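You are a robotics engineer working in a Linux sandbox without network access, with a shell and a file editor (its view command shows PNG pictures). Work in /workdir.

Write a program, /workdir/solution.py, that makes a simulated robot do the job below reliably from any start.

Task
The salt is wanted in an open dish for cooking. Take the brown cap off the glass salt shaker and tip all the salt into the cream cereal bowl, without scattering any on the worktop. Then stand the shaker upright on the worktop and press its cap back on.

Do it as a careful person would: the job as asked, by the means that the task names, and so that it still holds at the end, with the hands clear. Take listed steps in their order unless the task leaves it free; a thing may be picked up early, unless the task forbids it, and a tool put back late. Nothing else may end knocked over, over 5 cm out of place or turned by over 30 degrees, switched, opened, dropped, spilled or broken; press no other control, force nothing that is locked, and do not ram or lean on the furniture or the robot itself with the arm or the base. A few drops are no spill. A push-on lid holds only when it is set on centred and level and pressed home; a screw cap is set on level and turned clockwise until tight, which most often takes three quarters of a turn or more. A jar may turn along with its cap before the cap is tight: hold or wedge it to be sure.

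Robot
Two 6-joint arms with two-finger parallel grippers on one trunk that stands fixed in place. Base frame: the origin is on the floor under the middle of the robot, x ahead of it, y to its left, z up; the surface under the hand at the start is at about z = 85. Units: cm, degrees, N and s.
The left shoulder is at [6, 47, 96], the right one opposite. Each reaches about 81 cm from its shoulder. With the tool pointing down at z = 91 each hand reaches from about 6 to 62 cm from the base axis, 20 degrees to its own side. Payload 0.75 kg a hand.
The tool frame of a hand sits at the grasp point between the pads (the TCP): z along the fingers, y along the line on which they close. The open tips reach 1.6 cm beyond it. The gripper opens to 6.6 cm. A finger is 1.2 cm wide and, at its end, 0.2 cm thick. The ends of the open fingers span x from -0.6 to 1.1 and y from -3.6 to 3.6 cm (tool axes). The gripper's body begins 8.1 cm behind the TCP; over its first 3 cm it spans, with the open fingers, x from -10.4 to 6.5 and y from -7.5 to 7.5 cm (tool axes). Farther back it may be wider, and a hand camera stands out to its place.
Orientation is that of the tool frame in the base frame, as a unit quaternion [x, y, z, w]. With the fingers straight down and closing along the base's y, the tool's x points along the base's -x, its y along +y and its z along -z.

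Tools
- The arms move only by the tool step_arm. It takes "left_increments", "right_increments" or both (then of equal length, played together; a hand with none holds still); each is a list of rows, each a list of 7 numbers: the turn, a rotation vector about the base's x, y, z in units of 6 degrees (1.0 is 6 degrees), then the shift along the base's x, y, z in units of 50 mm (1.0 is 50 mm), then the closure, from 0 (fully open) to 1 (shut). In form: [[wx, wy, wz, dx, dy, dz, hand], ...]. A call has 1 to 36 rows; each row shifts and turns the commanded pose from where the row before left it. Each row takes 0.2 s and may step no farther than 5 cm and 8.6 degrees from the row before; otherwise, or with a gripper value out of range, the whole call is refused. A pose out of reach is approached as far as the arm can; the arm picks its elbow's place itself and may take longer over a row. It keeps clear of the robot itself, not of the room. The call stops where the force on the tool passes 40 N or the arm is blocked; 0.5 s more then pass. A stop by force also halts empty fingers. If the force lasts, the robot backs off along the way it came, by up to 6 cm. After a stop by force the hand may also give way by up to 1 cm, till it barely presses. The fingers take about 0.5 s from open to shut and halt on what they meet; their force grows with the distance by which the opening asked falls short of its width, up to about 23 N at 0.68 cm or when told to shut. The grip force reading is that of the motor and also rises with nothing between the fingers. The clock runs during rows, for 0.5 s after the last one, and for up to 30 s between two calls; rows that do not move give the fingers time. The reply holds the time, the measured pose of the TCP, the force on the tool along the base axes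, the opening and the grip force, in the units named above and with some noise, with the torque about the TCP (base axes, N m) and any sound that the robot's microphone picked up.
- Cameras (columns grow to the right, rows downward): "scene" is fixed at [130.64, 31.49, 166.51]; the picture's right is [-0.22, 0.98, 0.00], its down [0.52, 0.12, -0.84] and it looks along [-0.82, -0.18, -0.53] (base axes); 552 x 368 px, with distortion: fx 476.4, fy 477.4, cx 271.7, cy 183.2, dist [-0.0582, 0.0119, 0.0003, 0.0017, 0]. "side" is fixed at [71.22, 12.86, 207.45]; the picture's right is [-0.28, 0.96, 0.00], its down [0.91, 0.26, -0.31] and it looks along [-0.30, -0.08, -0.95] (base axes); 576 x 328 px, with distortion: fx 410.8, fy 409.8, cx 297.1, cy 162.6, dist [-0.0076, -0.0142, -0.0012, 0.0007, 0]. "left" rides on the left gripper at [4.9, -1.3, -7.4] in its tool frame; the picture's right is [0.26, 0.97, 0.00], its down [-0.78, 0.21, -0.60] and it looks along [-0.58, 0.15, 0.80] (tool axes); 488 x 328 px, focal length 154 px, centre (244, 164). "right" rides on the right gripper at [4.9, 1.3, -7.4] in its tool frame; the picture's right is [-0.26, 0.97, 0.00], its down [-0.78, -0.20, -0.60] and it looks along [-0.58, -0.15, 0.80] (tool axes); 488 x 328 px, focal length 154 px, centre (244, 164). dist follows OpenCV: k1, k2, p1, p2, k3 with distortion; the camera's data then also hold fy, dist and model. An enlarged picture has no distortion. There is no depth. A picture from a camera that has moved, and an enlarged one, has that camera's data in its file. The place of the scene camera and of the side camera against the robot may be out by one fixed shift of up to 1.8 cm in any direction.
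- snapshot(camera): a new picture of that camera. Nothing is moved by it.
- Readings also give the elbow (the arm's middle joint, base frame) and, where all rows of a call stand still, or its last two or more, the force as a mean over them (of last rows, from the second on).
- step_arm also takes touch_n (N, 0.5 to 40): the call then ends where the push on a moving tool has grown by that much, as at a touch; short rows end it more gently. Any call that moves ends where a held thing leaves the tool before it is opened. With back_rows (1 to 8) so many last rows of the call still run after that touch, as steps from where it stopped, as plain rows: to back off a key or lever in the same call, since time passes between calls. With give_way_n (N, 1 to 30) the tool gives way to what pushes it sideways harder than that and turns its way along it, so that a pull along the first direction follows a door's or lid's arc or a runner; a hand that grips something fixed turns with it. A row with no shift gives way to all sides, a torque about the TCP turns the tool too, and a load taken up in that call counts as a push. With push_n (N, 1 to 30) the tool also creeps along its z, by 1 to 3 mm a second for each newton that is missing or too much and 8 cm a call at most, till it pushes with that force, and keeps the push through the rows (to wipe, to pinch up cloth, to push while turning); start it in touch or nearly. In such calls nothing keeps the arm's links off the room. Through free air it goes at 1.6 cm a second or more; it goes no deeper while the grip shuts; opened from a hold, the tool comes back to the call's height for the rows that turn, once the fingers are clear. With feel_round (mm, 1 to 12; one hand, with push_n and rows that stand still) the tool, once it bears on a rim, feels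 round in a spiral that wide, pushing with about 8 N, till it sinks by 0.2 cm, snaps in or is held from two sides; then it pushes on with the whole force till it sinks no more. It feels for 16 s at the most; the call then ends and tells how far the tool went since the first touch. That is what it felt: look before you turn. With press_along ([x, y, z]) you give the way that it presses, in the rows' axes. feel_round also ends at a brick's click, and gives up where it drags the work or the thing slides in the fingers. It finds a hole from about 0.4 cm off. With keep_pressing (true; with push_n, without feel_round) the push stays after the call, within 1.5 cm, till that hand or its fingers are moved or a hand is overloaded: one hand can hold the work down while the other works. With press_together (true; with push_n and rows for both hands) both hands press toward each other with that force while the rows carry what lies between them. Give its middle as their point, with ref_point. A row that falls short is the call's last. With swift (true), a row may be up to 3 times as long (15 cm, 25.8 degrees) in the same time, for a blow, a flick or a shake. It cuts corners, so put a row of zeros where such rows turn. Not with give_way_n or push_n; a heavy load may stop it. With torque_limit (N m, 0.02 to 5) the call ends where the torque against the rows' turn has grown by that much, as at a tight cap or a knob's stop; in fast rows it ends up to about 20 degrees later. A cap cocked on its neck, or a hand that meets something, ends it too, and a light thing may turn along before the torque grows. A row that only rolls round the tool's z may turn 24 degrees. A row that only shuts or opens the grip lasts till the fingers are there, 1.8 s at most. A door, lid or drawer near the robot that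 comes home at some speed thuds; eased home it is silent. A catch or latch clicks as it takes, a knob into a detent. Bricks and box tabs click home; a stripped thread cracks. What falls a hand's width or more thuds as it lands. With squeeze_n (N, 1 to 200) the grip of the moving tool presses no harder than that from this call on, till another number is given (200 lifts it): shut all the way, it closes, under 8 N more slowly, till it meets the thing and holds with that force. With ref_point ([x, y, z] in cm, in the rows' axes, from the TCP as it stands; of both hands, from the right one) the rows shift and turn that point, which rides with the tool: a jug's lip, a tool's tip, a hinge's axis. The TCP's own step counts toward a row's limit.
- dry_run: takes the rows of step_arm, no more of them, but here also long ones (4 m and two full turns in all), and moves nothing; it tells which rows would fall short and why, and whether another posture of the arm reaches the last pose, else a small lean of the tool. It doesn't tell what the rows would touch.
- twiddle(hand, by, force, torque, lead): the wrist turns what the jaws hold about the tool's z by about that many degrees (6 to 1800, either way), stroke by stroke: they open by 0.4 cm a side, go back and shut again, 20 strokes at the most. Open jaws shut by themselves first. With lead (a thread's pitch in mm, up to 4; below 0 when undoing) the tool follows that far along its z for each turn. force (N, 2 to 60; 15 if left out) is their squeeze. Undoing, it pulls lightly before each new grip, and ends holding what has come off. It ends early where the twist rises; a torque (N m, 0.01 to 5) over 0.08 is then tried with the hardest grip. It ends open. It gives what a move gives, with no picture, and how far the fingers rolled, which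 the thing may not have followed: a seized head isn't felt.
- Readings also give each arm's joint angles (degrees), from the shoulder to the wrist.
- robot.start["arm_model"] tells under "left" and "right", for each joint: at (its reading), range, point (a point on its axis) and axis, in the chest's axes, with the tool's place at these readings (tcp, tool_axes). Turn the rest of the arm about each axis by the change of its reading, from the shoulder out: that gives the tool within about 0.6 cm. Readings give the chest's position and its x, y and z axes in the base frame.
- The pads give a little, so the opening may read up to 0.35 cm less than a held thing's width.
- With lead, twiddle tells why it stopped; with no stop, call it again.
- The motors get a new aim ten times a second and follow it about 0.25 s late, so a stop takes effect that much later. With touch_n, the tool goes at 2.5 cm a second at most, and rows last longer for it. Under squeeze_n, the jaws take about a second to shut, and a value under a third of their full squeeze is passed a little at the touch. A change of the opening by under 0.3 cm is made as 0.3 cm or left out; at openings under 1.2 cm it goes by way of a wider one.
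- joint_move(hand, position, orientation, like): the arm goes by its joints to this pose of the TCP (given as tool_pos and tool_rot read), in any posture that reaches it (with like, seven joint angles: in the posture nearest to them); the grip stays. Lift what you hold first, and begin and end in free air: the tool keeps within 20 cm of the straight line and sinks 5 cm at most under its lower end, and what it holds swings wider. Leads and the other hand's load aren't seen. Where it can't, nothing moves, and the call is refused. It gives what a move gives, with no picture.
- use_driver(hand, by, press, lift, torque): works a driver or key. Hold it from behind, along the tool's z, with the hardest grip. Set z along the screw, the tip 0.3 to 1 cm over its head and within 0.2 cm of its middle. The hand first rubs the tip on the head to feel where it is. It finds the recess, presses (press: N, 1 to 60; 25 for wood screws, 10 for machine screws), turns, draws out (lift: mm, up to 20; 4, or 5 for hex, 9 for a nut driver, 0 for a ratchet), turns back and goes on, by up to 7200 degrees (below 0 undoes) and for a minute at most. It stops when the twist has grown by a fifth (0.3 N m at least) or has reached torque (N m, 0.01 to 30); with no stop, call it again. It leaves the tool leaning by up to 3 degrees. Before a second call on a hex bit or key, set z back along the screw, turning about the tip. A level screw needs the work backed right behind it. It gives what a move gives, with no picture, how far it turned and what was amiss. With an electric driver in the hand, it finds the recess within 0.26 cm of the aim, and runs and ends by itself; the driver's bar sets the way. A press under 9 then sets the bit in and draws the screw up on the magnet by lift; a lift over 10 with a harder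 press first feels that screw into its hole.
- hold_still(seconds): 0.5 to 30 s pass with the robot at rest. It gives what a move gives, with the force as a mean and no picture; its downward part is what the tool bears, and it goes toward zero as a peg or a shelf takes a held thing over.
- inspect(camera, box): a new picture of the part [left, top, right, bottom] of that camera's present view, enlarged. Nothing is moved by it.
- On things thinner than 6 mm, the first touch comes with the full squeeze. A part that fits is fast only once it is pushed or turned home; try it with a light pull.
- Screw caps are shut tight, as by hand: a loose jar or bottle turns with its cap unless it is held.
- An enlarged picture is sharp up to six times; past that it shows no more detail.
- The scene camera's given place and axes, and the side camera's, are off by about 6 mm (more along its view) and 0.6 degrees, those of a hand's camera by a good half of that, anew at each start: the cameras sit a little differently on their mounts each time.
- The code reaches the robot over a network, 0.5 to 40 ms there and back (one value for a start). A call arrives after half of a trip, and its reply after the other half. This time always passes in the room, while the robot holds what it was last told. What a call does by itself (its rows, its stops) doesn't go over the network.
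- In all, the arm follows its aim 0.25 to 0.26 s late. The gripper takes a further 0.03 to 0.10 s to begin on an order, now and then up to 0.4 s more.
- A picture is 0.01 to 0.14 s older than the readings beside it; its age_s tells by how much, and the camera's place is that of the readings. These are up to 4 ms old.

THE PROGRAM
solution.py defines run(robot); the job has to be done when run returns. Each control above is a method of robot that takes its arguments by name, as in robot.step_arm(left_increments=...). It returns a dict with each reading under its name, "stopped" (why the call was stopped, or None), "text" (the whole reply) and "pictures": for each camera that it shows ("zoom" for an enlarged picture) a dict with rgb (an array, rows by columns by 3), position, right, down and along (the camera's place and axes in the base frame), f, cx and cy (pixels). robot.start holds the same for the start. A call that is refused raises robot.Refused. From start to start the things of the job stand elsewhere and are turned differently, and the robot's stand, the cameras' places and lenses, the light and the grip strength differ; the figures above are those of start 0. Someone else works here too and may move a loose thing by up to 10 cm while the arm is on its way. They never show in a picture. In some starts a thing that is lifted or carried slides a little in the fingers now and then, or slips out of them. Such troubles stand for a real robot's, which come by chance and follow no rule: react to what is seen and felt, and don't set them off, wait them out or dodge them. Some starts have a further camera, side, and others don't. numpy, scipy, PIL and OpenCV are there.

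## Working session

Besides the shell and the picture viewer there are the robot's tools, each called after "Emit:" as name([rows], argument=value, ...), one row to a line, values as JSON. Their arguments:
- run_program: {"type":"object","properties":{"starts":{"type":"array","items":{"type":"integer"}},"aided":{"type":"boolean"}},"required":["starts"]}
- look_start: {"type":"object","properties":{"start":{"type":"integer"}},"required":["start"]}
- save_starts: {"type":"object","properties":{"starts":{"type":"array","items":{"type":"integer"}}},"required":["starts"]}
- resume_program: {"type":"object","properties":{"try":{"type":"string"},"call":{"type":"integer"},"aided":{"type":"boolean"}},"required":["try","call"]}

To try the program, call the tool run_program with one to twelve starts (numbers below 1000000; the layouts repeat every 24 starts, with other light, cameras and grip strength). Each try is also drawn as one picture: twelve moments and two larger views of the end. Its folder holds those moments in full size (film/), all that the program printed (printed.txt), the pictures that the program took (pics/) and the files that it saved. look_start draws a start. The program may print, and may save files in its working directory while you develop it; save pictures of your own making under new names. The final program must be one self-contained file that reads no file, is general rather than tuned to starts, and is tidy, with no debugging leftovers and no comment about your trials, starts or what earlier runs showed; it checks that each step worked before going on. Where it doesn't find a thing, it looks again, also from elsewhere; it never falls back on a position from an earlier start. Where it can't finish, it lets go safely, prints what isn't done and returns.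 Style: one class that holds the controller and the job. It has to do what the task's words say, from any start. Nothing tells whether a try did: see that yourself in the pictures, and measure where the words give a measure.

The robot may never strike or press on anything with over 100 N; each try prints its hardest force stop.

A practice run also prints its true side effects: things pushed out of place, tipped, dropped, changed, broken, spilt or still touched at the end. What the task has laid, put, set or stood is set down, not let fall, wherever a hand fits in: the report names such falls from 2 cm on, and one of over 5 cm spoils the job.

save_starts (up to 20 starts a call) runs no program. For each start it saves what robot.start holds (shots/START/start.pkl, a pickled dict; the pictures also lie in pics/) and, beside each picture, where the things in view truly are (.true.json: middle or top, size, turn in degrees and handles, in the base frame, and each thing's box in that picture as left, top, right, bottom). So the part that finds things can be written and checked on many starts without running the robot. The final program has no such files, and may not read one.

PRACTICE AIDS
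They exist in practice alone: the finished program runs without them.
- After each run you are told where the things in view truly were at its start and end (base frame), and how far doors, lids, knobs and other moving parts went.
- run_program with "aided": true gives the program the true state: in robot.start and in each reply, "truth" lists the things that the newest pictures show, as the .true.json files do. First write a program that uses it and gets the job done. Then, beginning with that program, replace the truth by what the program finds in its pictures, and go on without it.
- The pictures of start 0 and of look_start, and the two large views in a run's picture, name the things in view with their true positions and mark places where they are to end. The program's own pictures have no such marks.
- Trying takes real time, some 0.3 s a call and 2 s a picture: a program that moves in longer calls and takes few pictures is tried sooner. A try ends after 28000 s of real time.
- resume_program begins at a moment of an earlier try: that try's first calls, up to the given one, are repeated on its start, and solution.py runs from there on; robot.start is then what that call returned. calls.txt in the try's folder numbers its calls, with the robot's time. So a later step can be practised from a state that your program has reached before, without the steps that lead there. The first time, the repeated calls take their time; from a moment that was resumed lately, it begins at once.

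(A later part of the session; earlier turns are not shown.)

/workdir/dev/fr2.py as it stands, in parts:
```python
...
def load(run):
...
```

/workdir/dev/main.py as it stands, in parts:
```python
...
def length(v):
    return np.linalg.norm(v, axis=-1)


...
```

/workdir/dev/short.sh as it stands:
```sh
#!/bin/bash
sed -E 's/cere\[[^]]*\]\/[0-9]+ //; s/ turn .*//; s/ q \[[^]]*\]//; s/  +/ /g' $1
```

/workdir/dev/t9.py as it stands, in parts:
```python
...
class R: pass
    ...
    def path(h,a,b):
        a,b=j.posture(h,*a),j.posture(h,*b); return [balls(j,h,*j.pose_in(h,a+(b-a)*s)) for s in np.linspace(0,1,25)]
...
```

```bash
cd /workdir && cp dev/main.py dev/main_v2.py; cat > dev/ctx.sh <<'EOF'
#!/bin/bash
# ctx.sh run before after : context of the first failures
n=$(grep -n ' ! ' runs/$1/log.txt | sed -n "${4:-1}p" | cut -d: -f1); dev/short.sh runs/$1/log.txt | sed -n "$((n-$2)),$((n+$3))p" | cut -c1-175
EOF
chmod +x dev/ctx.sh; for a in "026_start4 12 16" "026_start5 4 16" "026_start6 12 6" "026_start10 4 14"; do echo "== $a"; dev/ctx.sh $a; done
```

```text
== 026_start4 12 16
 22.4 #27 step l n=2 [56.75 9.95 92.59] F [-12. 12. 4.] w 6.61
 23.4 #29 FIT7 capped_shape [57.06 10.16 96.12] [-0.4 2.3] d [-0.04 0.04 0.02] q 0.65 | salt[57.2, 10.0, 90.2]/0 lid[57.2, 10.0, 96.0]/0
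 23.4 #30 step l n=5 [56.85 9.85 92.62] F [-11. 11. 4.] w 3.46
 25.3 #31 step l n=3 [56.77 9.98 95.06] F [ -2. 1. -11.] w 3.46
 26.4 #32 step l n=1 [56.85 9.81 95.97] F [ 0. 1. -10.] w 3.46
 27.1 #34 FIT8 capped_shape [57.08 10.04 99.47] [-0.4 2.3] d [ 0.02 -0.09 0.01] q 0.66 | salt[57.3, 9.9, 93.5]/0 lid[57.2, 9.9, 99.4]/0
 27.1 > set_down left [45.58 9.96 96.12] [-0.01 0.04 1. ] -3.4644644282627723
 27.1 #35 step l n=6 [45.34 9.76 97.17] F [ 11. -15. -9.] w 3.46
 28.9 #36 step l n=1 [45.29 9.99 96.96] F [-1. -2. 7.] w 3.46
 29.7 #37 step l n=1 [45.49 9.8 96.87] F [-5. 12. 11.] w 3.43
 30.4 #39 FIT9 capped_shape [ 45.94 10.47 100.15] [-5.3 -1. ] d [ 0.31 0.42 -0.23] q 0.19 | salt[46.1, 9.8, 90.3]/2 lid[45.9, 9.9, 96.1]/2
 30.4 #40 FIT10 capped_shape [46.09 10.85 99.13] [-19.8 3.6] d [ 0.46 0.8 -1.24] q 0.21 | salt[46.1, 9.8, 90.3]/2 lid[45.9, 9.9, 96.1]/2
 30.4 ! set_down RuntimeError('the left camera does not show what the hand holds')
 30.4 ! move_shaker RuntimeError('the left camera does not show what the hand holds')
 30.4 ! hold_shaker RuntimeError('the left camera does not show what the hand holds')
 30.4 > recover
 30.4 > let_go left
 30.4 > lower left [-0. -0. -1.] 16
 30.4 #41 step l n=2 [45.6 9.73 96.83] F [ 2. 2. 16.] w 3.43
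 31.6 #42 step l n=2 [45.64 9.76 96.8 ] F [-2. 7. 20.] w 3.43
 32.5 #43 step l n=2 [45.69 9.71 96.74] F [ 0. 6. 22.] w 3.43
 33.4 #44 step l n=1 [45.66 9.74 96.75] F [ 8. -12. 2.] w 3.43
 34.2 > withdraw left
 34.2 #45 step l n=5 [45.53 9.9 96.3 ] F [ 3. -5. 1.] w 6.02
 35.9 #46 step l n=8 [ 36.53 10.11 104.38] F [ 1. 1. -9.] w 6.02
 38.0 > park left
 38.0 #47 step l n=33 [ 28.33 44.16 118.4 ] F [ 1. -1. -9.] w 6.02
 45.2 #48 step l n=1 [ 27.99 44.02 117.19] F [12. 0. 13.] w 6.02
 45.9 > let_go right
== 026_start5 4 16
 50.7 #65 step l n=10 [ 47.49 25.25 104.85] F [-24. 2. -5.] w 3.57
 53.4 #67 FIT18 open_shape [31.35 11.58 96.99] [ 0.5 -0.6] d [ 0.07 0.01 -0.11] q 0.68 | salt[33.0, 10.2, 91.3]/1 lid[46.8, 24.5, 102.4]/2
 53.4 > pour
 53.4 #68 step r n=7 [ 30.97 12. 101.65] F [ 0. -3. -0.] w 0.0 stopped in row 7 (right hand): the held thing left the tool; the commanded pose is now the measured one
 55.9 ! pour RuntimeError('stopped in row 7 (right hand): the held thing left the tool; the commanded pose is now the measured one')
 55.9 > recover
 55.9 > keep_cap_aside
 55.9 #69 step l n=1 [ 47.35 25.52 104.49] F [28. -4. 2.] w 3.57
 56.6 > let_go right
 56.6 > withdraw right
 56.6 #70 step r n=5 [ 30.97 12.01 101.67] F [-0. -2. 0.] w 6.0
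 58.5 #71 step r n=7 [ 23.12 8.1 105.05] F [ 2. 20. -4.] w 6.0
 60.4 > park right
 60.4 #72 step r n=27 [ 25.58 -26.16 119.76] F [ -1. 1. -10.] w 6.0
 66.3 #73 step r n=1 [ 24.89 -26.15 118.24] F [ 9. 11. 13.] w 6.0
 67.0 > retake_shaker
 67.0 > sight_shaker right 30.0
 67.0 #74 step r n=16 [ 24.26 7.28 102.14] F [ -1. -12. -0.] w 6.0
 70.8 #75 step r n=1 [ 24.26 7.9 103.7 ] F [ 0. -5. -9.] w 6.0
 71.5 #76 SCAN open_shape 0.63 [33.6 13. ] 0.28 [27. 23.8] 0.28 [33.3 1.9] | salt[33.1, 11.0, 90.2]/0 lid[46.5, 24.8, 102.3]/3
 71.5 #77 FIT19 open_shape [32.49 12.37 96.56] [-2.5 -1.5] d [-1.14 -0.65 0.56] q 0.69 | salt[33.1, 11.0, 90.2]/0 lid[46.5, 24.7, 102.3]/3
== 026_start6 12 6
 20.6 #31 step l n=1 [43.26 -2.85 91.96] F [-9. 5. -2.] w 6.59
 21.3 #33 FIT10 capped_shape [43.32 -3.16 95.67] [ 0.6 -1.1] d [ 0.08 0.07 -0.02] q 0.64 | salt[43.8, -2.7, 90.2]/0 lid[43.8, -2.7, 96.0]/0
 21.3 #34 step l n=1 [43.31 -2.82 92.01] F [-1. -0. -8.] w 6.59
 22.1 #36 FIT11 capped_shape [43.33 -3.16 95.69] [ 0.7 -1.2] d [ 0.01 -0. 0.02] q 0.65 | salt[43.8, -2.7, 90.2]/0 lid[43.8, -2.7, 96.0]/0
 22.1 #37 step l n=5 [43.32 -2.84 92.1 ] F [-1. 1. -1.] w 3.51
 23.9 #38 step l n=3 [43.41 -2.81 94.73] F [ -1. 1. -11.] w 3.51
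 25.1 #39 step l n=1 [43.46 -2.87 95.52] F [ 0. -1. -10.] w 3.51
 25.9 #41 FIT12 capped_shape [43.59 -3.24 99.15] [ 0.7 -1.6] d [ 0.12 -0.04 0.04] q 0.66 | salt[44.0, -2.8, 93.7]/0 lid[44.1, -2.8, 99.6]/0
 25.9 > set_down left [39.68 4.87 95.69] [ 0.01 -0.01 1. ] -95.14886336428843
 25.9 #42 step l n=5 [39.9 5.08 96.83] F [ 14. -10. -8.] w 3.51
 28.0 #43 step l n=1 [39.75 5.12 96.84] F [12. -6. 8.] w 3.5
 28.7 #44 step l n=2 [39.69 5.05 97.99] F [ -1. 0. -11.] w 3.5
 29.6 ! set_down RuntimeError('the left hand is held up')
 29.6 ! move_shaker RuntimeError('the left hand is held up')
 29.6 ! hold_shaker RuntimeError('the left hand is held up')
 29.6 > recover
 29.6 > let_go left
 29.6 > lower left [-0. -0. -1.] 16
 29.6 #45 step l n=2 [39.62 5.19 97.75] F [ 4. -2. 3.] w 3.5
== 026_start10 4 14
 46.1 #53 step l n=6 [ 45.15 26.54 102.67] F [-19. 2. -3.] w 3.54
 48.0 #55 FIT14 open_shape [36.24 19.9 96.68] [-2.8 -1.6] d [ 0.04 -0.23 -0.1 ] q 0.75 | salt[37.5, 18.5, 90.3]/1 lid[44.9, 26.2, 101.4]/2
 48.0 > pour
 48.0 #56 step r n=7 [ 36.51 20.38 100.94] F [-1. 1. -1.] w 0.0 stopped in row 7 (right hand): the held thing left the tool; the commanded pose is now the measured one
 50.4 ! pour RuntimeError('stopped in row 7 (right hand): the held thing left the tool; the commanded pose is now the measured one')
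 50.4 > recover
 50.4 > keep_cap_aside
 50.4 #57 step l n=1 [ 44.92 26.36 102.98] F [ 5. 0. -5.] w 3.54
 51.1 > let_go right
 51.1 > withdraw right
 51.1 #58 step r n=5 [ 36.53 20.4 100.97] F [ 2. 2. -1.] w 6.04
 53.0 #59 step r n=7 [ 30.58 14.07 105.13] F [ 6. 18. -4.] w 6.04
 55.0 > park right
 55.0 #60 step r n=32 [ 25.5 -26.07 120.21] F [-0. 1. -8.] w 6.04
 61.9 #61 step r n=2 [ 24.75 -26.13 118.16] F [ 8. 10. 12.] w 6.04
 62.8 > retake_shaker
 62.8 > sight_shaker right 51.0
 62.8 #62 step r n=20 [ 30.51 13.77 101.69] F [ -5. -21. -3.] w 6.04
 67.3 #63 step r n=2 [ 31.05 14.3 103.86] F [ -3. -12. -7.] w 6.04
```

```bash
cd /workdir && for a in "026_start7 22 20" "026_start9 20 8" "026_start11 20 8"; do echo "== $a"; dev/ctx.sh $a; done
```

```text
== 026_start7 22 20
 122.3 #141 step r n=2 [39.3 11.94 93.53] F [2. 0. 5.] w 2.75
 123.2 #142 step r n=2 [39.34 11.99 93.53] F [ 0. -4. 9.] w 2.75
 124.3 #143 step r n=1 [39.32 11.94 93.53] F [ 4. 12. -6.] w 2.75
 125.0 > withdraw right
 125.0 #144 step r n=5 [39.31 11.91 93.52] F [ 2. 5. -6.] w 5.94
 126.7 #145 step r n=9 [ 31.48 8.32 105.83] F [ 2. 1. -8.] w 5.94
 129.1 > park right
 129.1 #146 step r n=23 [ 25.47 -25.87 120.29] F [ 1. 2. -7.] w 5.94
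 134.2 #147 step r n=2 [ 24.72 -26.2 118.08] F [ 8. 11. 12.] w 5.94
 135.1 > set_cap_on
 135.1 > sight_shaker left -128.0
 135.1 #148 step l n=4 [ 43.04 17.74 104.01] F [ 3. -0. -5.] w 3.51
 136.4 #149 step l n=1 [ 43.1 17.65 103.96] F [23. -9. 2.] w 3.51
 137.2 #150 SCAN open_shape 0.45 [36.9 13.8] 0.37 [48.3 8.7] 0.32 [43.8 9. ] | salt[38.4, 11.9, 90.2]/0 lid[43.3, 18.3, 103.3]/14
 137.2 #151 FIT39 open_shape [36.18 12.7 95.27] [2.9 5. ] d [-0.74 -1.07 -0.73] q 0.52 | salt[38.4, 11.9, 90.2]/0 lid[43.3, 18.3, 103.3]/14
 137.2 #152 FIT40 open_shape [48.3 7.93 95.22] [-1.1 -2.3] d [-0.02 -0.74 -0.78] q 0.34 | salt[38.4, 11.9, 90.2]/0 lid[43.3, 18.3, 103.3]/14
 137.2 #153 FIT41 open_shape [43.46 7.35 95.24] [ 0.1 -3.3] d [-0.36 -1.62 -0.76] q 0.39 | salt[38.4, 11.9, 90.2]/0 lid[43.3, 18.3, 103.3]/14
 137.2 = sight_shaker (array([36.18, 12.7 , 95.27]), array([0.05, 0.09, 0.99]))
 137.2 #155 FIT42 cap_shape [ 43.36 17.87 102.82] [ -8.3 -10.6] d [0.18 0.17 0.05] q 0.61 | salt[38.4, 11.9, 90.2]/0 lid[43.3, 18.3, 103.3]/14
 137.2 #156 step l n=5 [ 36.19 12.97 101.25] F [17. -7. -2.] w 3.51
 139.4 #158 FIT43 cap_shape [ 36.28 12.87 100.1 ] [-0.1 1. ] d [-0.02 -0.07 0.03] q 0.56 | salt[38.4, 11.9, 90.2]/0 lid[36.3, 13.3, 100.7]/2
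 139.4 #159 FIT44 open_shape [36.14 13.21 95.77] [0.4 2.8] d [-0.04 0.51 0.5 ] q 0.37 | salt[38.4, 11.9, 90.2]/0 lid[36.3, 13.3, 100.8]/2
 139.4 ! set_cap_on RuntimeError('the shaker is no longer where it was seen')
 139.4 > recover
 139.4 > keep_cap_aside
 139.4 #160 step l n=6 [ 44.97 20.03 102.03] F [-19. 4. -2.] w 3.51
 141.4 > let_go right
 141.4 > park right
 141.4 > set_cap_on
 141.4 > sight_shaker left -128.0
 141.4 #161 step l n=4 [ 43.16 17.96 103.73] F [ 4. 0. -6.] w 3.51
 142.7 #162 step l n=1 [ 43.1 17.71 103.94] F [22. -7. 4.] w 3.51
 143.4 #163 SCAN open_shape 0.45 [36.9 13.8] 0.38 [48.3 7.2] 0.29 [41.1 14.1] | salt[38.4, 11.9, 90.2]/0 lid[43.3, 18.4, 103.3]/14
 143.4 #164 FIT45 open_shape [36.47 12.88 95.62] [-0.5 0.3] d [-0.45 -0.89 -0.38] q 0.52 | salt[38.4, 11.9, 90.2]/0 lid[43.3, 18.4, 103.3]/14
 143.4 #165 FIT46 open_shape [48.32 7.6 95.05] [-1.5 -1. ] d [ 0. 0.43 -0.95] q 0.33 | salt[38.4, 11.9, 90.2]/0 lid[43.3, 18.4, 103.3]/14
 143.4 = sight_shaker (array([36.47, 12.88, 95.62]), array([-0.01, 0.01, 1. ]))
 143.4 #167 FIT47 cap_shape [ 43.35 17.9 102.84] [ -8.4 -10.4] d [0.01 0.04 0.02] q 0.59 | salt[38.4, 11.9, 90.2]/0 lid[43.3, 18.4, 103.3]/14
 143.4 #168 step l n=5 [ 35.89 13.14 101.66] F [17. -7. -2.] w 3.51
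 145.5 #170 FIT48 cap_shape [ 35.98 13.09 100.49] [-2.3 -2. ] d [-0.04 -0.05 -0.03] q 0.60 | salt[38.4, 11.9, 90.2]/0 lid[36.0, 13.5, 101.1]/2
 145.5 #171 FIT49 open_shape [36.06 12.51 96.49] [-0.6 -0.6] d [-0.41 -0.37 0.87] q 0.38 | salt[38.4, 11.9, 90.2]/0 lid[36.0, 13.5, 101.1]/2
 145.5 ! set_cap_on RuntimeError('the shaker is no longer where it was seen')
 145.5 > recover
 145.5 > keep_cap_aside
== 026_start9 20 8
 135.1 #144 step l n=1 [ 44.36 5.53 104.17] F [-22. 13. -7.] w 3.49
 135.9 #145 SCAN open_shape 0.45 [ 32.9 -13.2] 0.44 [41.6 -0.6] 0.40 [33.5 0.3] | salt[41.8, -1.7, 90.2]/0 lid[44.4, 5.5, 102.7]/14
 135.9 #146 FIT36 open_shape [ 33.75 -12.73 96.35] [9.9 1.7] d [0.87 0.49 0.35] q 0.48 | salt[41.8, -1.7, 90.2]/0 lid[44.4, 5.5, 102.7]/14
 135.9 #147 FIT37 open_shape [41.67 -3.01 95.39] [ 2.1 -3.1] d [ 0.08 -2.39 -0.61] q 0.64 | salt[41.8, -1.7, 90.2]/0 lid[44.4, 5.5, 102.7]/14
 135.9 = sight_shaker (array([41.67, -3.01, 95.39]), array([ 0.04, -0.05, 1. ]))
 135.9 #149 FIT38 cap_shape [ 44.56 5.62 102.94] [ -3.3 -11.4] d [ 0.01 0. -0.01] q 0.58 | salt[41.8, -1.7, 90.2]/0 lid[44.4, 5.5, 102.7]/14
 135.9 #150 step l n=5 [ 42. -3.03 101.1 ] F [-20. 16. -3.] w 3.49
 138.0 #152 FIT39 cap_shape [42.1 -3.16 99.89] [ 1.5 -2.5] d [ 0. -0.03 0.03] q 0.60 | salt[41.8, -1.7, 90.2]/0 lid[41.9, -3.2, 99.6]/4
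 138.0 #153 FIT40 open_shape [41.9 -1.72 96.22] [1. 0.1] d [0.23 1.29 0.84] q 0.63 | salt[41.8, -1.7, 90.2]/0 lid[41.9, -3.3, 99.6]/4
 138.0 #154 step l n=6 [ 43.57 -2.24 100.12] F [ 7. -5. 4.] w 3.49
 140.2 #155 step l n=1 [43.38 -1.99 99.7 ] F [ 18. -16. -2.] w 3.49
 140.9 #156 step l n=1 [43.33 -1.99 99.81] F [-3. 3. -9.] w 3.49
 141.7 #158 FIT41 cap_shape [42.92 -2.01 98.68] [23.7 -9.4] d [-0.02 -0. 0.03] q 0.60 | salt[41.8, -1.7, 90.2]/0 lid[42.8, -2.2, 98.4]/25
 141.7 #159 FIT42 open_shape [41.87 -1.68 96.28] [1. 0.3] d [-0.03 0.04 0.05] q 0.70 | salt[41.8, -1.7, 90.2]/0 lid[42.7, -2.2, 98.5]/25
 141.7 #160 step l n=1 [43.21 -1.98 99.24] F [ 30. -21. 0.] w 3.49
 142.6 #161 step l n=2 [43.43 -2.02 98.99] F [ 30. -20. -0.] w 3.49
 143.6 #162 step l n=1 [43.46 -2.06 98.67] F [ 29. -20. 0.] w 3.49
 144.3 #163 step l n=2 [42.71 -1.78 98.73] F [ 8. -7. -4.] w 3.49
 145.3 #164 step l n=11 [41.68 -1.66 98.87] F [-7. 4. -6.] w 3.49
 148.0 #165 step l n=9 [41.23 -1.64 98.79] F [ 16. -12. 3.] w 3.49
 150.3 ! set_cap_on RuntimeError('the cap has caught on the rim')
 150.3 > recover
 150.3 > keep_cap_aside
 150.3 #166 step l n=5 [ 41.26 -1.71 101.66] F [ -7. 4. -10.] w 3.49
 151.9 #167 step l n=6 [ 45.12 8.6 103.26] F [ 22. -10. -0.] w 3.49
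 153.6 > let_go right
 153.6 > park right
 153.6 > set_cap_on
 153.6 > sight_shaker left -107.0
== 026_start11 20 8
 94.4 > sight_shaker left -95.0
 94.4 #96 step l n=7 [ 47.95 3.61 104.48] F [-21. 14. -7.] w 3.5
 96.3 #97 step l n=1 [ 47.63 3.61 103.74] F [ 21. -13. 4.] w 3.5
 97.1 #98 SCAN open_shape 0.50 [47.2 -2.4] 0.35 [ 34.3 -10.8] 0.34 [41.8 -9.6] | salt[47.1, -3.7, 90.2]/0 lid[47.7, 3.9, 103.2]/13
 97.1 #99 FIT23 open_shape [46.99 -4.15 94.97] [-0.2 -0. ] d [-0.17 -1.79 -1.03] q 0.80 | salt[47.1, -3.7, 90.2]/0 lid[47.7, 3.9, 103.1]/13
 97.1 = sight_shaker (array([46.99, -4.15, 94.97]), array([-0., -0., 1.]))
 97.1 #101 FIT24 cap_shape [ 47.77 3.64 102.57] [ -0.1 -14.8] d [-0. 0.01 0.02] q 0.57 | salt[47.1, -3.7, 90.2]/0 lid[47.7, 3.8, 103.1]/13
 97.1 #102 step l n=5 [ 46.9 -3.52 100.6 ] F [-18. 15. -1.] w 3.5
 99.0 #103 step l n=1 [ 47.21 -4.04 100.86] F [-19. 15. -2.] w 3.5
 99.7 #105 FIT25 cap_shape [47.36 -4.37 99.69] [-0.4 -1. ] d [ 0.01 -0.06 -0.03] q 0.64 | salt[47.1, -3.7, 90.2]/0 lid[47.5, -4.0, 100.3]/1
 99.7 #106 FIT26 open_shape [46.98 -4.27 95.24] [ 0.2 -0.4] d [-0.02 -0.11 0.28] q 0.81 | salt[47.1, -3.7, 90.2]/0 lid[47.5, -4.0, 100.3]/1
 99.7 #107 step l n=7 [48.48 -4.27 99.12] F [-27. 18. -3.] w 3.5
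 101.9 #109 FIT27 cap_shape [48.16 -4.55 98. ] [22.6 -2. ] d [0. 0.01 0.02] q 0.65 | salt[47.1, -3.7, 90.2]/0 lid[48.2, -4.2, 98.7]/23
 101.9 #110 FIT28 open_shape [47.06 -4.04 95.32] [-0. -1.4] d [0.09 0.22 0.08] q 0.79 | salt[47.1, -3.7, 90.2]/0 lid[48.2, -4.2, 98.7]/23
 101.9 #111 step l n=1 [48.37 -4.05 98.42] F [-27. 19. -2.] w 3.5
 102.9 #112 step l n=2 [48.54 -3.97 97.77] F [-5. 5. 2.] w 3.5
 103.9 #113 step l n=1 [48.71 -3.97 97.75] F [ 4. -2. 4.] w 3.5
 104.6 #114 step l n=2 [48.06 -3.91 97.4 ] F [-8. 5. 0.] w 3.5
 105.5 #115 step l n=11 [46.84 -3.84 97.68] F [-9. 7. 1.] w 3.5
 108.6 #116 step l n=9 [46.46 -3.85 97.65] F [-9. 7. 4.] w 3.5
 110.9 ! set_cap_on RuntimeError('the cap has caught on the rim')
 110.9 > recover
 110.9 > keep_cap_aside
 110.9 #117 step l n=5 [ 46.48 -3.87 100.41] F [-20. 14. -2.] w 3.5
 112.4 #118 step l n=2 [ 46.64 -3.75 100.84] F [10. -8. -4.] w 3.5
 113.5 #119 step l n=6 [ 47.77 6.66 102.71] F [ 21. -10. -2.] w 3.5
 115.3 > let_go right
 115.3 > park right
 115.3 > set_cap_on
```

```bash
cd /workdir && cat dev/fits.py | head -40; python3 dev/fits.py 026_start7:39,44,45 026_start9:36,37,40
```

```text
import sys,pickle; sys.path.insert(0,'dev')
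import main; from main import *
def draw(f,out=None):
    c,a,q=out or f['out']; im=f['pic']['rgb'].copy(); _,px,_,_=outline(f['pic'],getattr(main,f['shape']),c,a)
    for u,v in px:
        if abs(u)<2000 and abs(v)<2000: cv2.circle(im,(int(u*16),int(v*16)),14,(0,255,0),-1,cv2.LINE_AA,4)
    return im,q
if __name__=='__main__':
    ims=[]
    for a in sys.argv[1:]:
        r,ids=a.split(':'); F=pickle.load(open(f'runs/{r}/fits.pkl','rb'))
        for i in eval('['+ids+']'):
            im,q=draw(F[i]); im=cv2.resize(im,(560,376),interpolation=cv2.INTER_CUBIC); cv2.putText(im,f'{r} {i} q{q:.2f}',(4,16),0,.55,(255,255,0),1); ims.append(im)
    while len(ims)%3: ims.append(0*ims[0])
    cv2.imwrite('dev/t.png',np.vstack([np.hstack(ims[i:i+3]) for i in range(0,len(ims),3)])[...,::-1])
```

View /workdir/dev/t.png

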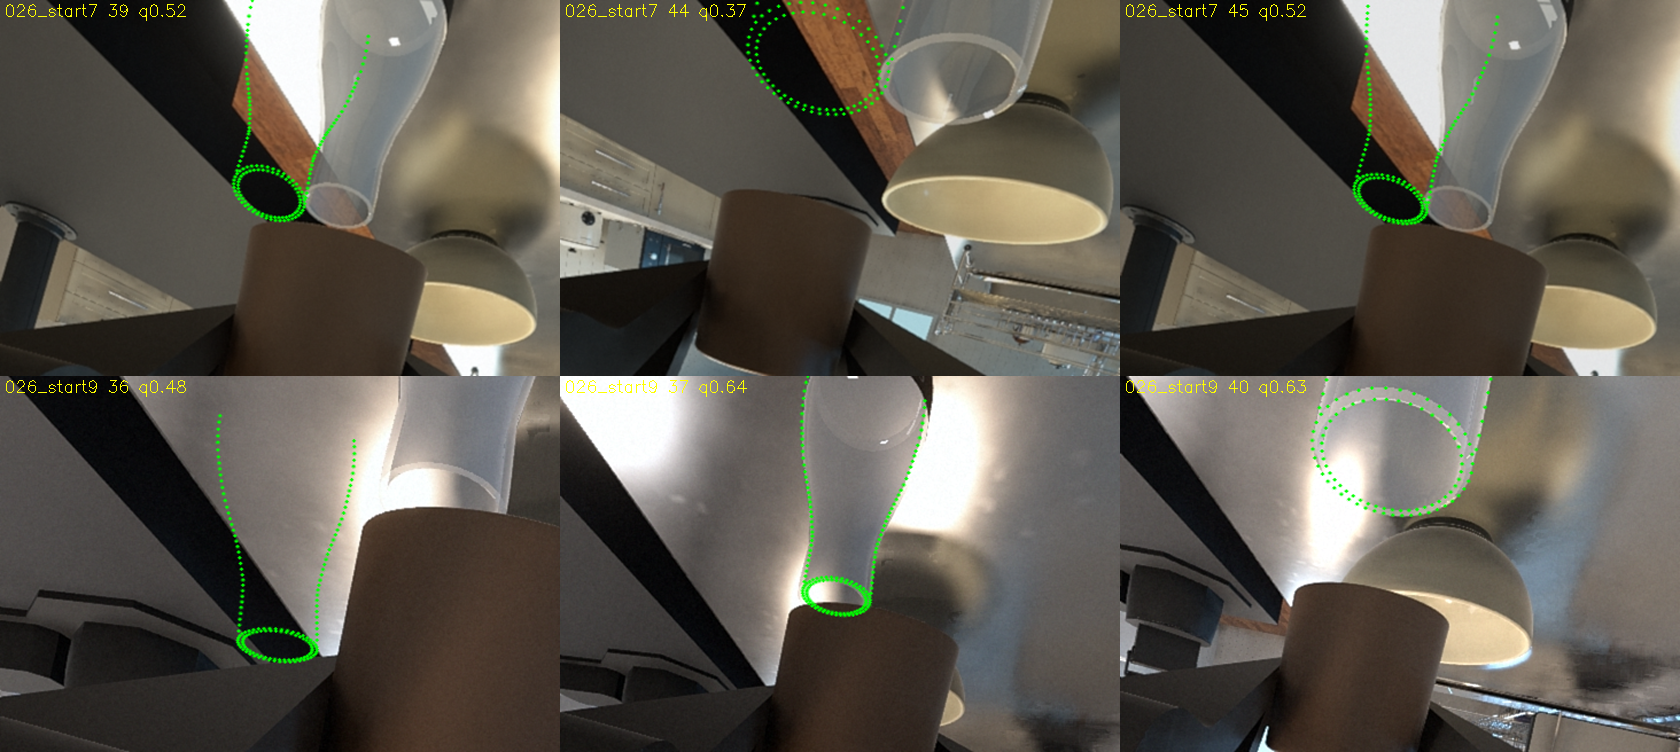

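```bash
cd /workdir && cat > dev/qs.py <<'EOF'
import sys,pickle,glob; sys.path.insert(0,'dev')
from main import *
import collections
np.set_printoptions(precision=2,suppress=True,linewidth=200)
Q=collections.defaultdict(list)
for pat in sys.argv[1:]:
  for d in sorted(glob.glob(f'runs/{pat}/fits.pkl')):
    for i,f in enumerate(pickle.load(open(d,'rb'))):
        far=length(f['pic']['position']-f['centre'])>50
        Q[f['shape'],'fixed' if far else 'hand',tuple(f['doubt'])].append((f['out'][2],d.split('/')[1],i))
for k,v in sorted(Q.items()):
    v.sort(); q=np.array([x[0] for x in v]); print(k,len(v),np.percentile(q,[0,5,25,50,95]),[(round(float(a),2),b,c) for a,b,c in v[:3]])
EOF
python3 dev/qs.py '025_*' '026_*'
```

```text
('cap_shape', 'hand', (0.3, 0.3, 4)) 79 [0.54 0.55 0.58 0.6  0.66] [(0.54, '026_start5', 16), (0.55, '026_start7', 78), (0.55, '026_start9', 47)]
('cap_shape', 'hand', (0.9, 0.7, 12)) 5 [0.55 0.55 0.55 0.55 0.56] [(0.55, '026_start1', 39), (0.55, '026_start5', 17), (0.55, '026_start7', 79)]
('capped_shape', 'fixed', (0.3, 0.3, 1.5)) 154 [0.18 0.23 0.37 0.57 0.78] [(0.18, '025_start6', 19), (0.2, '026_start6', 19), (0.2, '026_start6', 15)]
('capped_shape', 'hand', (0.3, 0.3, 4)) 39 [0.19 0.56 0.58 0.62 0.66] [(0.19, '026_start4', 9), (0.54, '026_start12', 12), (0.56, '026_start12', 11)]
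('capped_shape', 'hand', (0.35, 0.4, 2)) 129 [0.55 0.57 0.63 0.66 0.79] [(0.55, '026_start12', 8), (0.56, '025_start1', 11), (0.56, '025_start1', 12)]
('capped_shape', 'hand', (0.4, 0.4, 2)) 12 [0.72 0.72 0.76 0.79 0.82] [(0.72, '026_start6', 50), (0.72, '026_start1', 46), (0.76, '026_start7', 112)]
('capped_shape', 'hand', (0.4, 1.5, 4)) 47 [0.28 0.38 0.64 0.68 0.73] [(0.28, '025_start5', 13), (0.34, '025_start5', 12), (0.38, '025_start1', 31)]
('capped_shape', 'hand', (0.5, 0.5, 2)) 12 [0.71 0.71 0.77 0.78 0.83] [(0.71, '025_start17', 33), (0.71, '026_start5', 40), (0.75, '026_start1', 43)]
('capped_shape', 'hand', (0.6, 0.7, 3)) 43 [0.58 0.61 0.63 0.66 0.73] [(0.58, '026_start9', 17), (0.59, '026_start10', 5), (0.61, '026_start7', 20)]
('capped_shape', 'hand', (0.9, 0.7, 12)) 2 [0.21 0.23 0.29 0.37 0.52] [(0.21, '026_start4', 10), (0.54, '026_start12', 13)]
('open_shape', 'hand', (0.3, 0.3, 4)) 128 [0.34 0.66 0.72 0.75 0.81] [(0.34, '026_start5', 24), (0.62, '026_start5', 29), (0.62, '026_start5', 30)]
('open_shape', 'hand', (0.35, 0.4, 2)) 6 [0.61 0.61 0.65 0.69 0.74] [(0.61, '026_start5', 21), (0.64, '026_start5', 22), (0.68, '026_start5', 23)]
('open_shape', 'hand', (0.4, 1.5, 4)) 45 [0.33 0.33 0.39 0.5  0.8 ] [(0.33, '026_start7', 96), (0.33, '026_start7', 46), (0.33, '026_start7', 103)]
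('open_shape', 'hand', (0.5, 0.5, 1.5)) 15 [0.34 0.59 0.76 0.8  0.83] [(0.34, '026_start7', 94), (0.7, '025_start17', 32), (0.7, '026_start9', 42)]
('open_shape', 'hand', (0.6, 0.7, 3)) 2 [0.52 0.52 0.54 0.55 0.58] [(0.52, '026_start10', 16), (0.58, '026_start5', 20)]
('open_shape', 'hand', (0.9, 0.7, 12)) 1 [0.67 0.67 0.67 0.67 0.67] [(0.67, '026_start5', 25)]
('open_shape', 'hand', (0.9, 0.9, 2)) 24 [0.35 0.36 0.4  0.72 0.86] [(0.35, '026_start7', 73), (0.35, '026_start7', 61), (0.36, '026_start7', 100)]
('rim_shape', 'hand', (1.5, 1.2, 3)) 27 [0.4  0.44 0.47 0.54 0.71] [(0.4, '025_start4', 45), (0.43, '025_start1', 43), (0.44, '025_start1', 45)]
```

```bash
cd /workdir && for s in 1 4 5 6 7 8 9 10 11 12; do echo "== $s"; dev/short.sh runs/026_start$s/log.txt | cut -c1-150 | awk '/> press_cap_home/{f=1} f' | grep -v '>' | awk '/FIT|w 3\./' | head -12 | sed -E 's/capped_shape//; s/step l n=[0-9]+//' | tail -7; done | cut -c1-130
```

```text
== 1
 173.2 #186  [43.21 18.36 98.38] F [-16. 4. -0.] w 3.5
 175.0 #187  [43.21 18.3 98.32] F [6. 1. 8.] w 3.5
 175.9 #188  [43.22 18.26 98.28] F [ 0. 2. 12.] w 3.5
 176.9 #189  [43.24 18.24 98.25] F [-1. 4. 14.] w 3.5
 177.8 #190  [43.25 18.25 98.17] F [ 6. 2. 17.] w 3.5 heard: snap
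 178.8 #191  [43.21 18.37 98.21] F [-6. -0. -4.] w 3.5
 181.6 #194 FIT46  [43.05 17.79 97. ] [-0.5 3. ] d [ 0.23 -0.11 -0.12] q 0.72 | salt[42.4, 18.1, 90.2]/0 lid[42.4, 18.1, 96.0]/0
== 4
 164.2 #179 FIT43  [46.57 9.48 96.15] [ 1.7 -1.2] d [-0.06 0.01 -0.03] q 0.81 | salt[46.6, 9.6, 90.2]/0 lid[46.6, 9.6, 96.2]/0
 164.2 #180  [46.9 9.83 97.36] F [-2. 2. 2.] w 3.57
 166.1 #181  [46.88 9.86 97.31] F [10. -2. 8.] w 3.57
 167.0 #182  [46.91 9.79 97.27] F [-8. 5. 7.] w 3.57
 167.9 #183  [46.87 9.82 97.17] F [ 4. 2. 11.] w 3.57 heard: snap
 168.9 #184  [46.74 9.72 97.24] F [-4. 2. -6.] w 3.57
 171.9 #187 FIT44  [46.6 9.48 96.03] [ 1.3 -1.7] d [ 0.03 -0. -0.12] q 0.79 | salt[46.6, 9.6, 90.2]/0 lid[46.6, 9.6, 96.0]/0
== 5
 156.1 #171 FIT42  [34.52 10.06 97.53] [4.3 1.3] d [-0.03 0.03 -0.02] q 0.74 | salt[33.6, 10.4, 90.2]/0 lid[33.6, 10.4, 96.2]/0
 156.1 #172  [34.94 10.34 98.62] F [-11. 6. 2.] w 3.54
 157.9 #173  [34.83 10.29 98.59] F [ 8. -3. 10.] w 3.54
 158.8 #174  [34.86 10.27 98.57] F [-9. 8. 9.] w 3.54
 159.7 #175  [34.88 10.21 98.48] F [-15. 8. 10.] w 3.54 heard: snap
 160.7 #176  [34.98 10.29 98.5 ] F [-2. -1. -5.] w 3.54
 163.4 #179 FIT43  [34.6 9.91 97.44] [3.6 1.5] d [ 0.07 -0.15 -0.09] q 0.79 | salt[33.8, 10.3, 90.2]/0 lid[33.8, 10.3, 96.0]/0
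== 6
 161.4 #187  [40.8 4.94 96.93] F [-6. 4. 3.] w 3.51
 163.2 #188  [40.75 4.9 96.92] F [ 8. -4. 8.] w 3.51
 164.1 #189  [40.77 4.9 96.91] F [-7. 4. 11.] w 3.51
 165.1 #190  [40.78 4.9 96.9 ] F [-6. 5. 12.] w 3.51
 166.0 #191  [40.83 4.87 96.81] F [ 4. 0. 17.] w 3.51 heard: snap
 166.9 #192  [40.79 4.92 96.82] F [-2. 1. -3.] w 3.51
 169.9 #195 FIT50  [40.67 4.75 95.49] [ 0.3 -1.9] d [ 0.05 -0.04 -0.12] q 0.72 | salt[41.0, 4.9, 90.2]/0 lid[41.0, 4.9, 96.0]/0
== 7
 226.0 #320  [38.18 11.98 96.81] F [-0. 0. -0.] w 3.51
 227.9 #321  [38.17 12.03 96.73] F [ 6. -2. 6.] w 3.51
 228.8 #322  [38.2 11.95 96.72] F [-12. 8. 7.] w 3.51
 229.7 #323  [38.22 11.91 96.7 ] F [ 4. 1. 14.] w 3.51
 230.7 #324  [38.23 11.89 96.6 ] F [-1. 2. 15.] w 3.51 heard: snap
 231.6 #325  [38.21 11.92 96.65] F [-0. -0. -4.] w 3.51
 234.4 #328 FIT112  [38.04 11.58 95.34] [-2.6 -0.5] d [ 0.17 -0.12 -0.11] q 0.76 | salt[38.2, 12.1, 90.2]/0 lid[38.2, 12.1, 96.0]/
== 8
 164.0 #189  [40.85 11.59 96.3 ] F [10. -3. 0.] w 3.53
 165.9 #190  [40.83 11.62 96.26] F [ 2. -1. 7.] w 3.53
 166.8 #191  [40.87 11.58 96.23] F [ 5. -1. 11.] w 3.53
 167.7 #192  [40.99 11.46 96.23] F [-14. 8. 10.] w 3.53
 168.6 #193  [40.94 11.49 96.14] F [ 8. -4. 16.] w 3.5 heard: snap
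 169.5 #194  [40.78 11.58 96.17] F [ 2. -1. -0.] w 3.5
 172.3 #197 FIT47  [40.82 11.34 94.91] [-0.9 -4. ] d [ 0.1 0.05 -0.1 ] q 0.76 | salt[41.5, 11.7, 90.2]/0 lid[41.5, 11.7, 96.0]/0
== 9
 182.0 #208  [41.94 -1.49 97.67] F [ 6. -4. 5.] w 3.51
 183.0 #209  [41.9 -1.54 97.64] F [2. 0. 6.] w 3.51
 183.9 #210  [41.92 -1.54 97.63] F [-8. 5. 8.] w 3.51
 184.8 #211  [41.94 -1.54 97.6 ] F [ 1. -2. 13.] w 3.51
 185.7 #212  [41.94 -1.5 97.54] F [-13. 9. 11.] w 3.51 heard: snap
 186.6 #213  [41.92 -1.29 97.58] F [ 1. -3. -3.] w 3.51
 189.9 #216 FIT54  [41.87 -1.67 96.35] [0.9 0.3] d [-0.06 0.22 -0.15] q 0.80 | salt[41.6, -1.7, 90.2]/0 lid[41.6, -1.7, 96.0]/0
== 10
 151.6 #153 FIT36  [37.42 18.48 96.24] [ 2. -1.7] d [-0.01 0.04 0.04] q 0.79 | salt[37.4, 18.5, 90.2]/0 lid[37.4, 18.5, 96.2]/0
 151.6 #154  [37.78 18.7 97.34] F [-1. -0. -0.] w 3.56
 153.4 #155  [37.66 18.72 97.29] F [ 6. -2. 10.] w 3.55
 154.3 #156  [37.72 18.65 97.28] F [-12. 6. 9.] w 3.55
 155.2 #157  [37.77 18.56 97.1 ] F [-6. 3. 14.] w 3.56 heard: snap
 156.1 #158  [37.78 18.55 97.09] F [ 2. -2. -5.] w 3.54
 159.2 #161 FIT37  [37.58 18.35 96.14] [ 1.9 -1.7] d [ 0.16 -0.13 -0.1 ] q 0.80 | salt[37.5, 18.3, 90.2]/0 lid[37.5, 18.3, 96.0]/0
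== 11
 142.7 #154  [46.74 -3.7 96.64] F [ 14. -10. 8.] w 3.5
 143.7 #155  [46.76 -3.8 96.66] F [-10. 10. 5.] w 3.5
 144.6 #156  [46.76 -3.83 96.64] F [-6. 7. 8.] w 3.5
 145.5 #157  [46.75 -3.82 96.64] F [-5. 2. 10.] w 3.5
 146.5 #158  [46.77 -3.8 96.56] F [-5. 3. 14.] w 3.5 heard: snap
 147.4 #159  [46.62 -3.61 96.6 ] F [-6. 6. 0.] w 3.5
 150.8 #162 FIT38  [46.65 -3.86 95.48] [ 0.1 -2.1] d [-0.04 0.35 -0.13] q 0.83 | salt[46.8, -3.4, 90.2]/0 lid[46.8, -3.4, 96.0]/0
== 12
 170.5 #180 FIT45  [41.33 16.04 96.39] [ 2.3 -2.2] d [-0.03 -0.01 -0.03] q 0.77 | salt[41.3, 15.9, 90.2]/0 lid[41.3, 15.9, 96.2]/0
 171.4 #183 FIT46  [41.4 16.02 96.44] [ 2.6 -1.6] d [ 0.07 -0.02 0.04] q 0.76 | salt[41.3, 15.9, 90.2]/0 lid[41.3, 15.9, 96.2]/0
 171.4 #184  [41.74 16.47 97.58] F [-14. 4. 2.] w 3.57
 173.3 #185  [41.72 16.5 97.54] F [ 4. -1. 10.] w 3.54
 174.3 #186  [41.68 16.42 97.41] F [10. 0. 13.] w 3.54 heard: snap
 175.3 #187  [41.69 16.4 97.4 ] F [-1. -0. -4.] w 3.54
 177.8 #190 FIT47  [41.4 16.09 96.29] [ 2.6 -2.2] d [-0. 0.07 -0.14] q 0.77 | salt[41.3, 16.0, 90.2]/0 lid[41.3, 16.0, 96.0]/0
```

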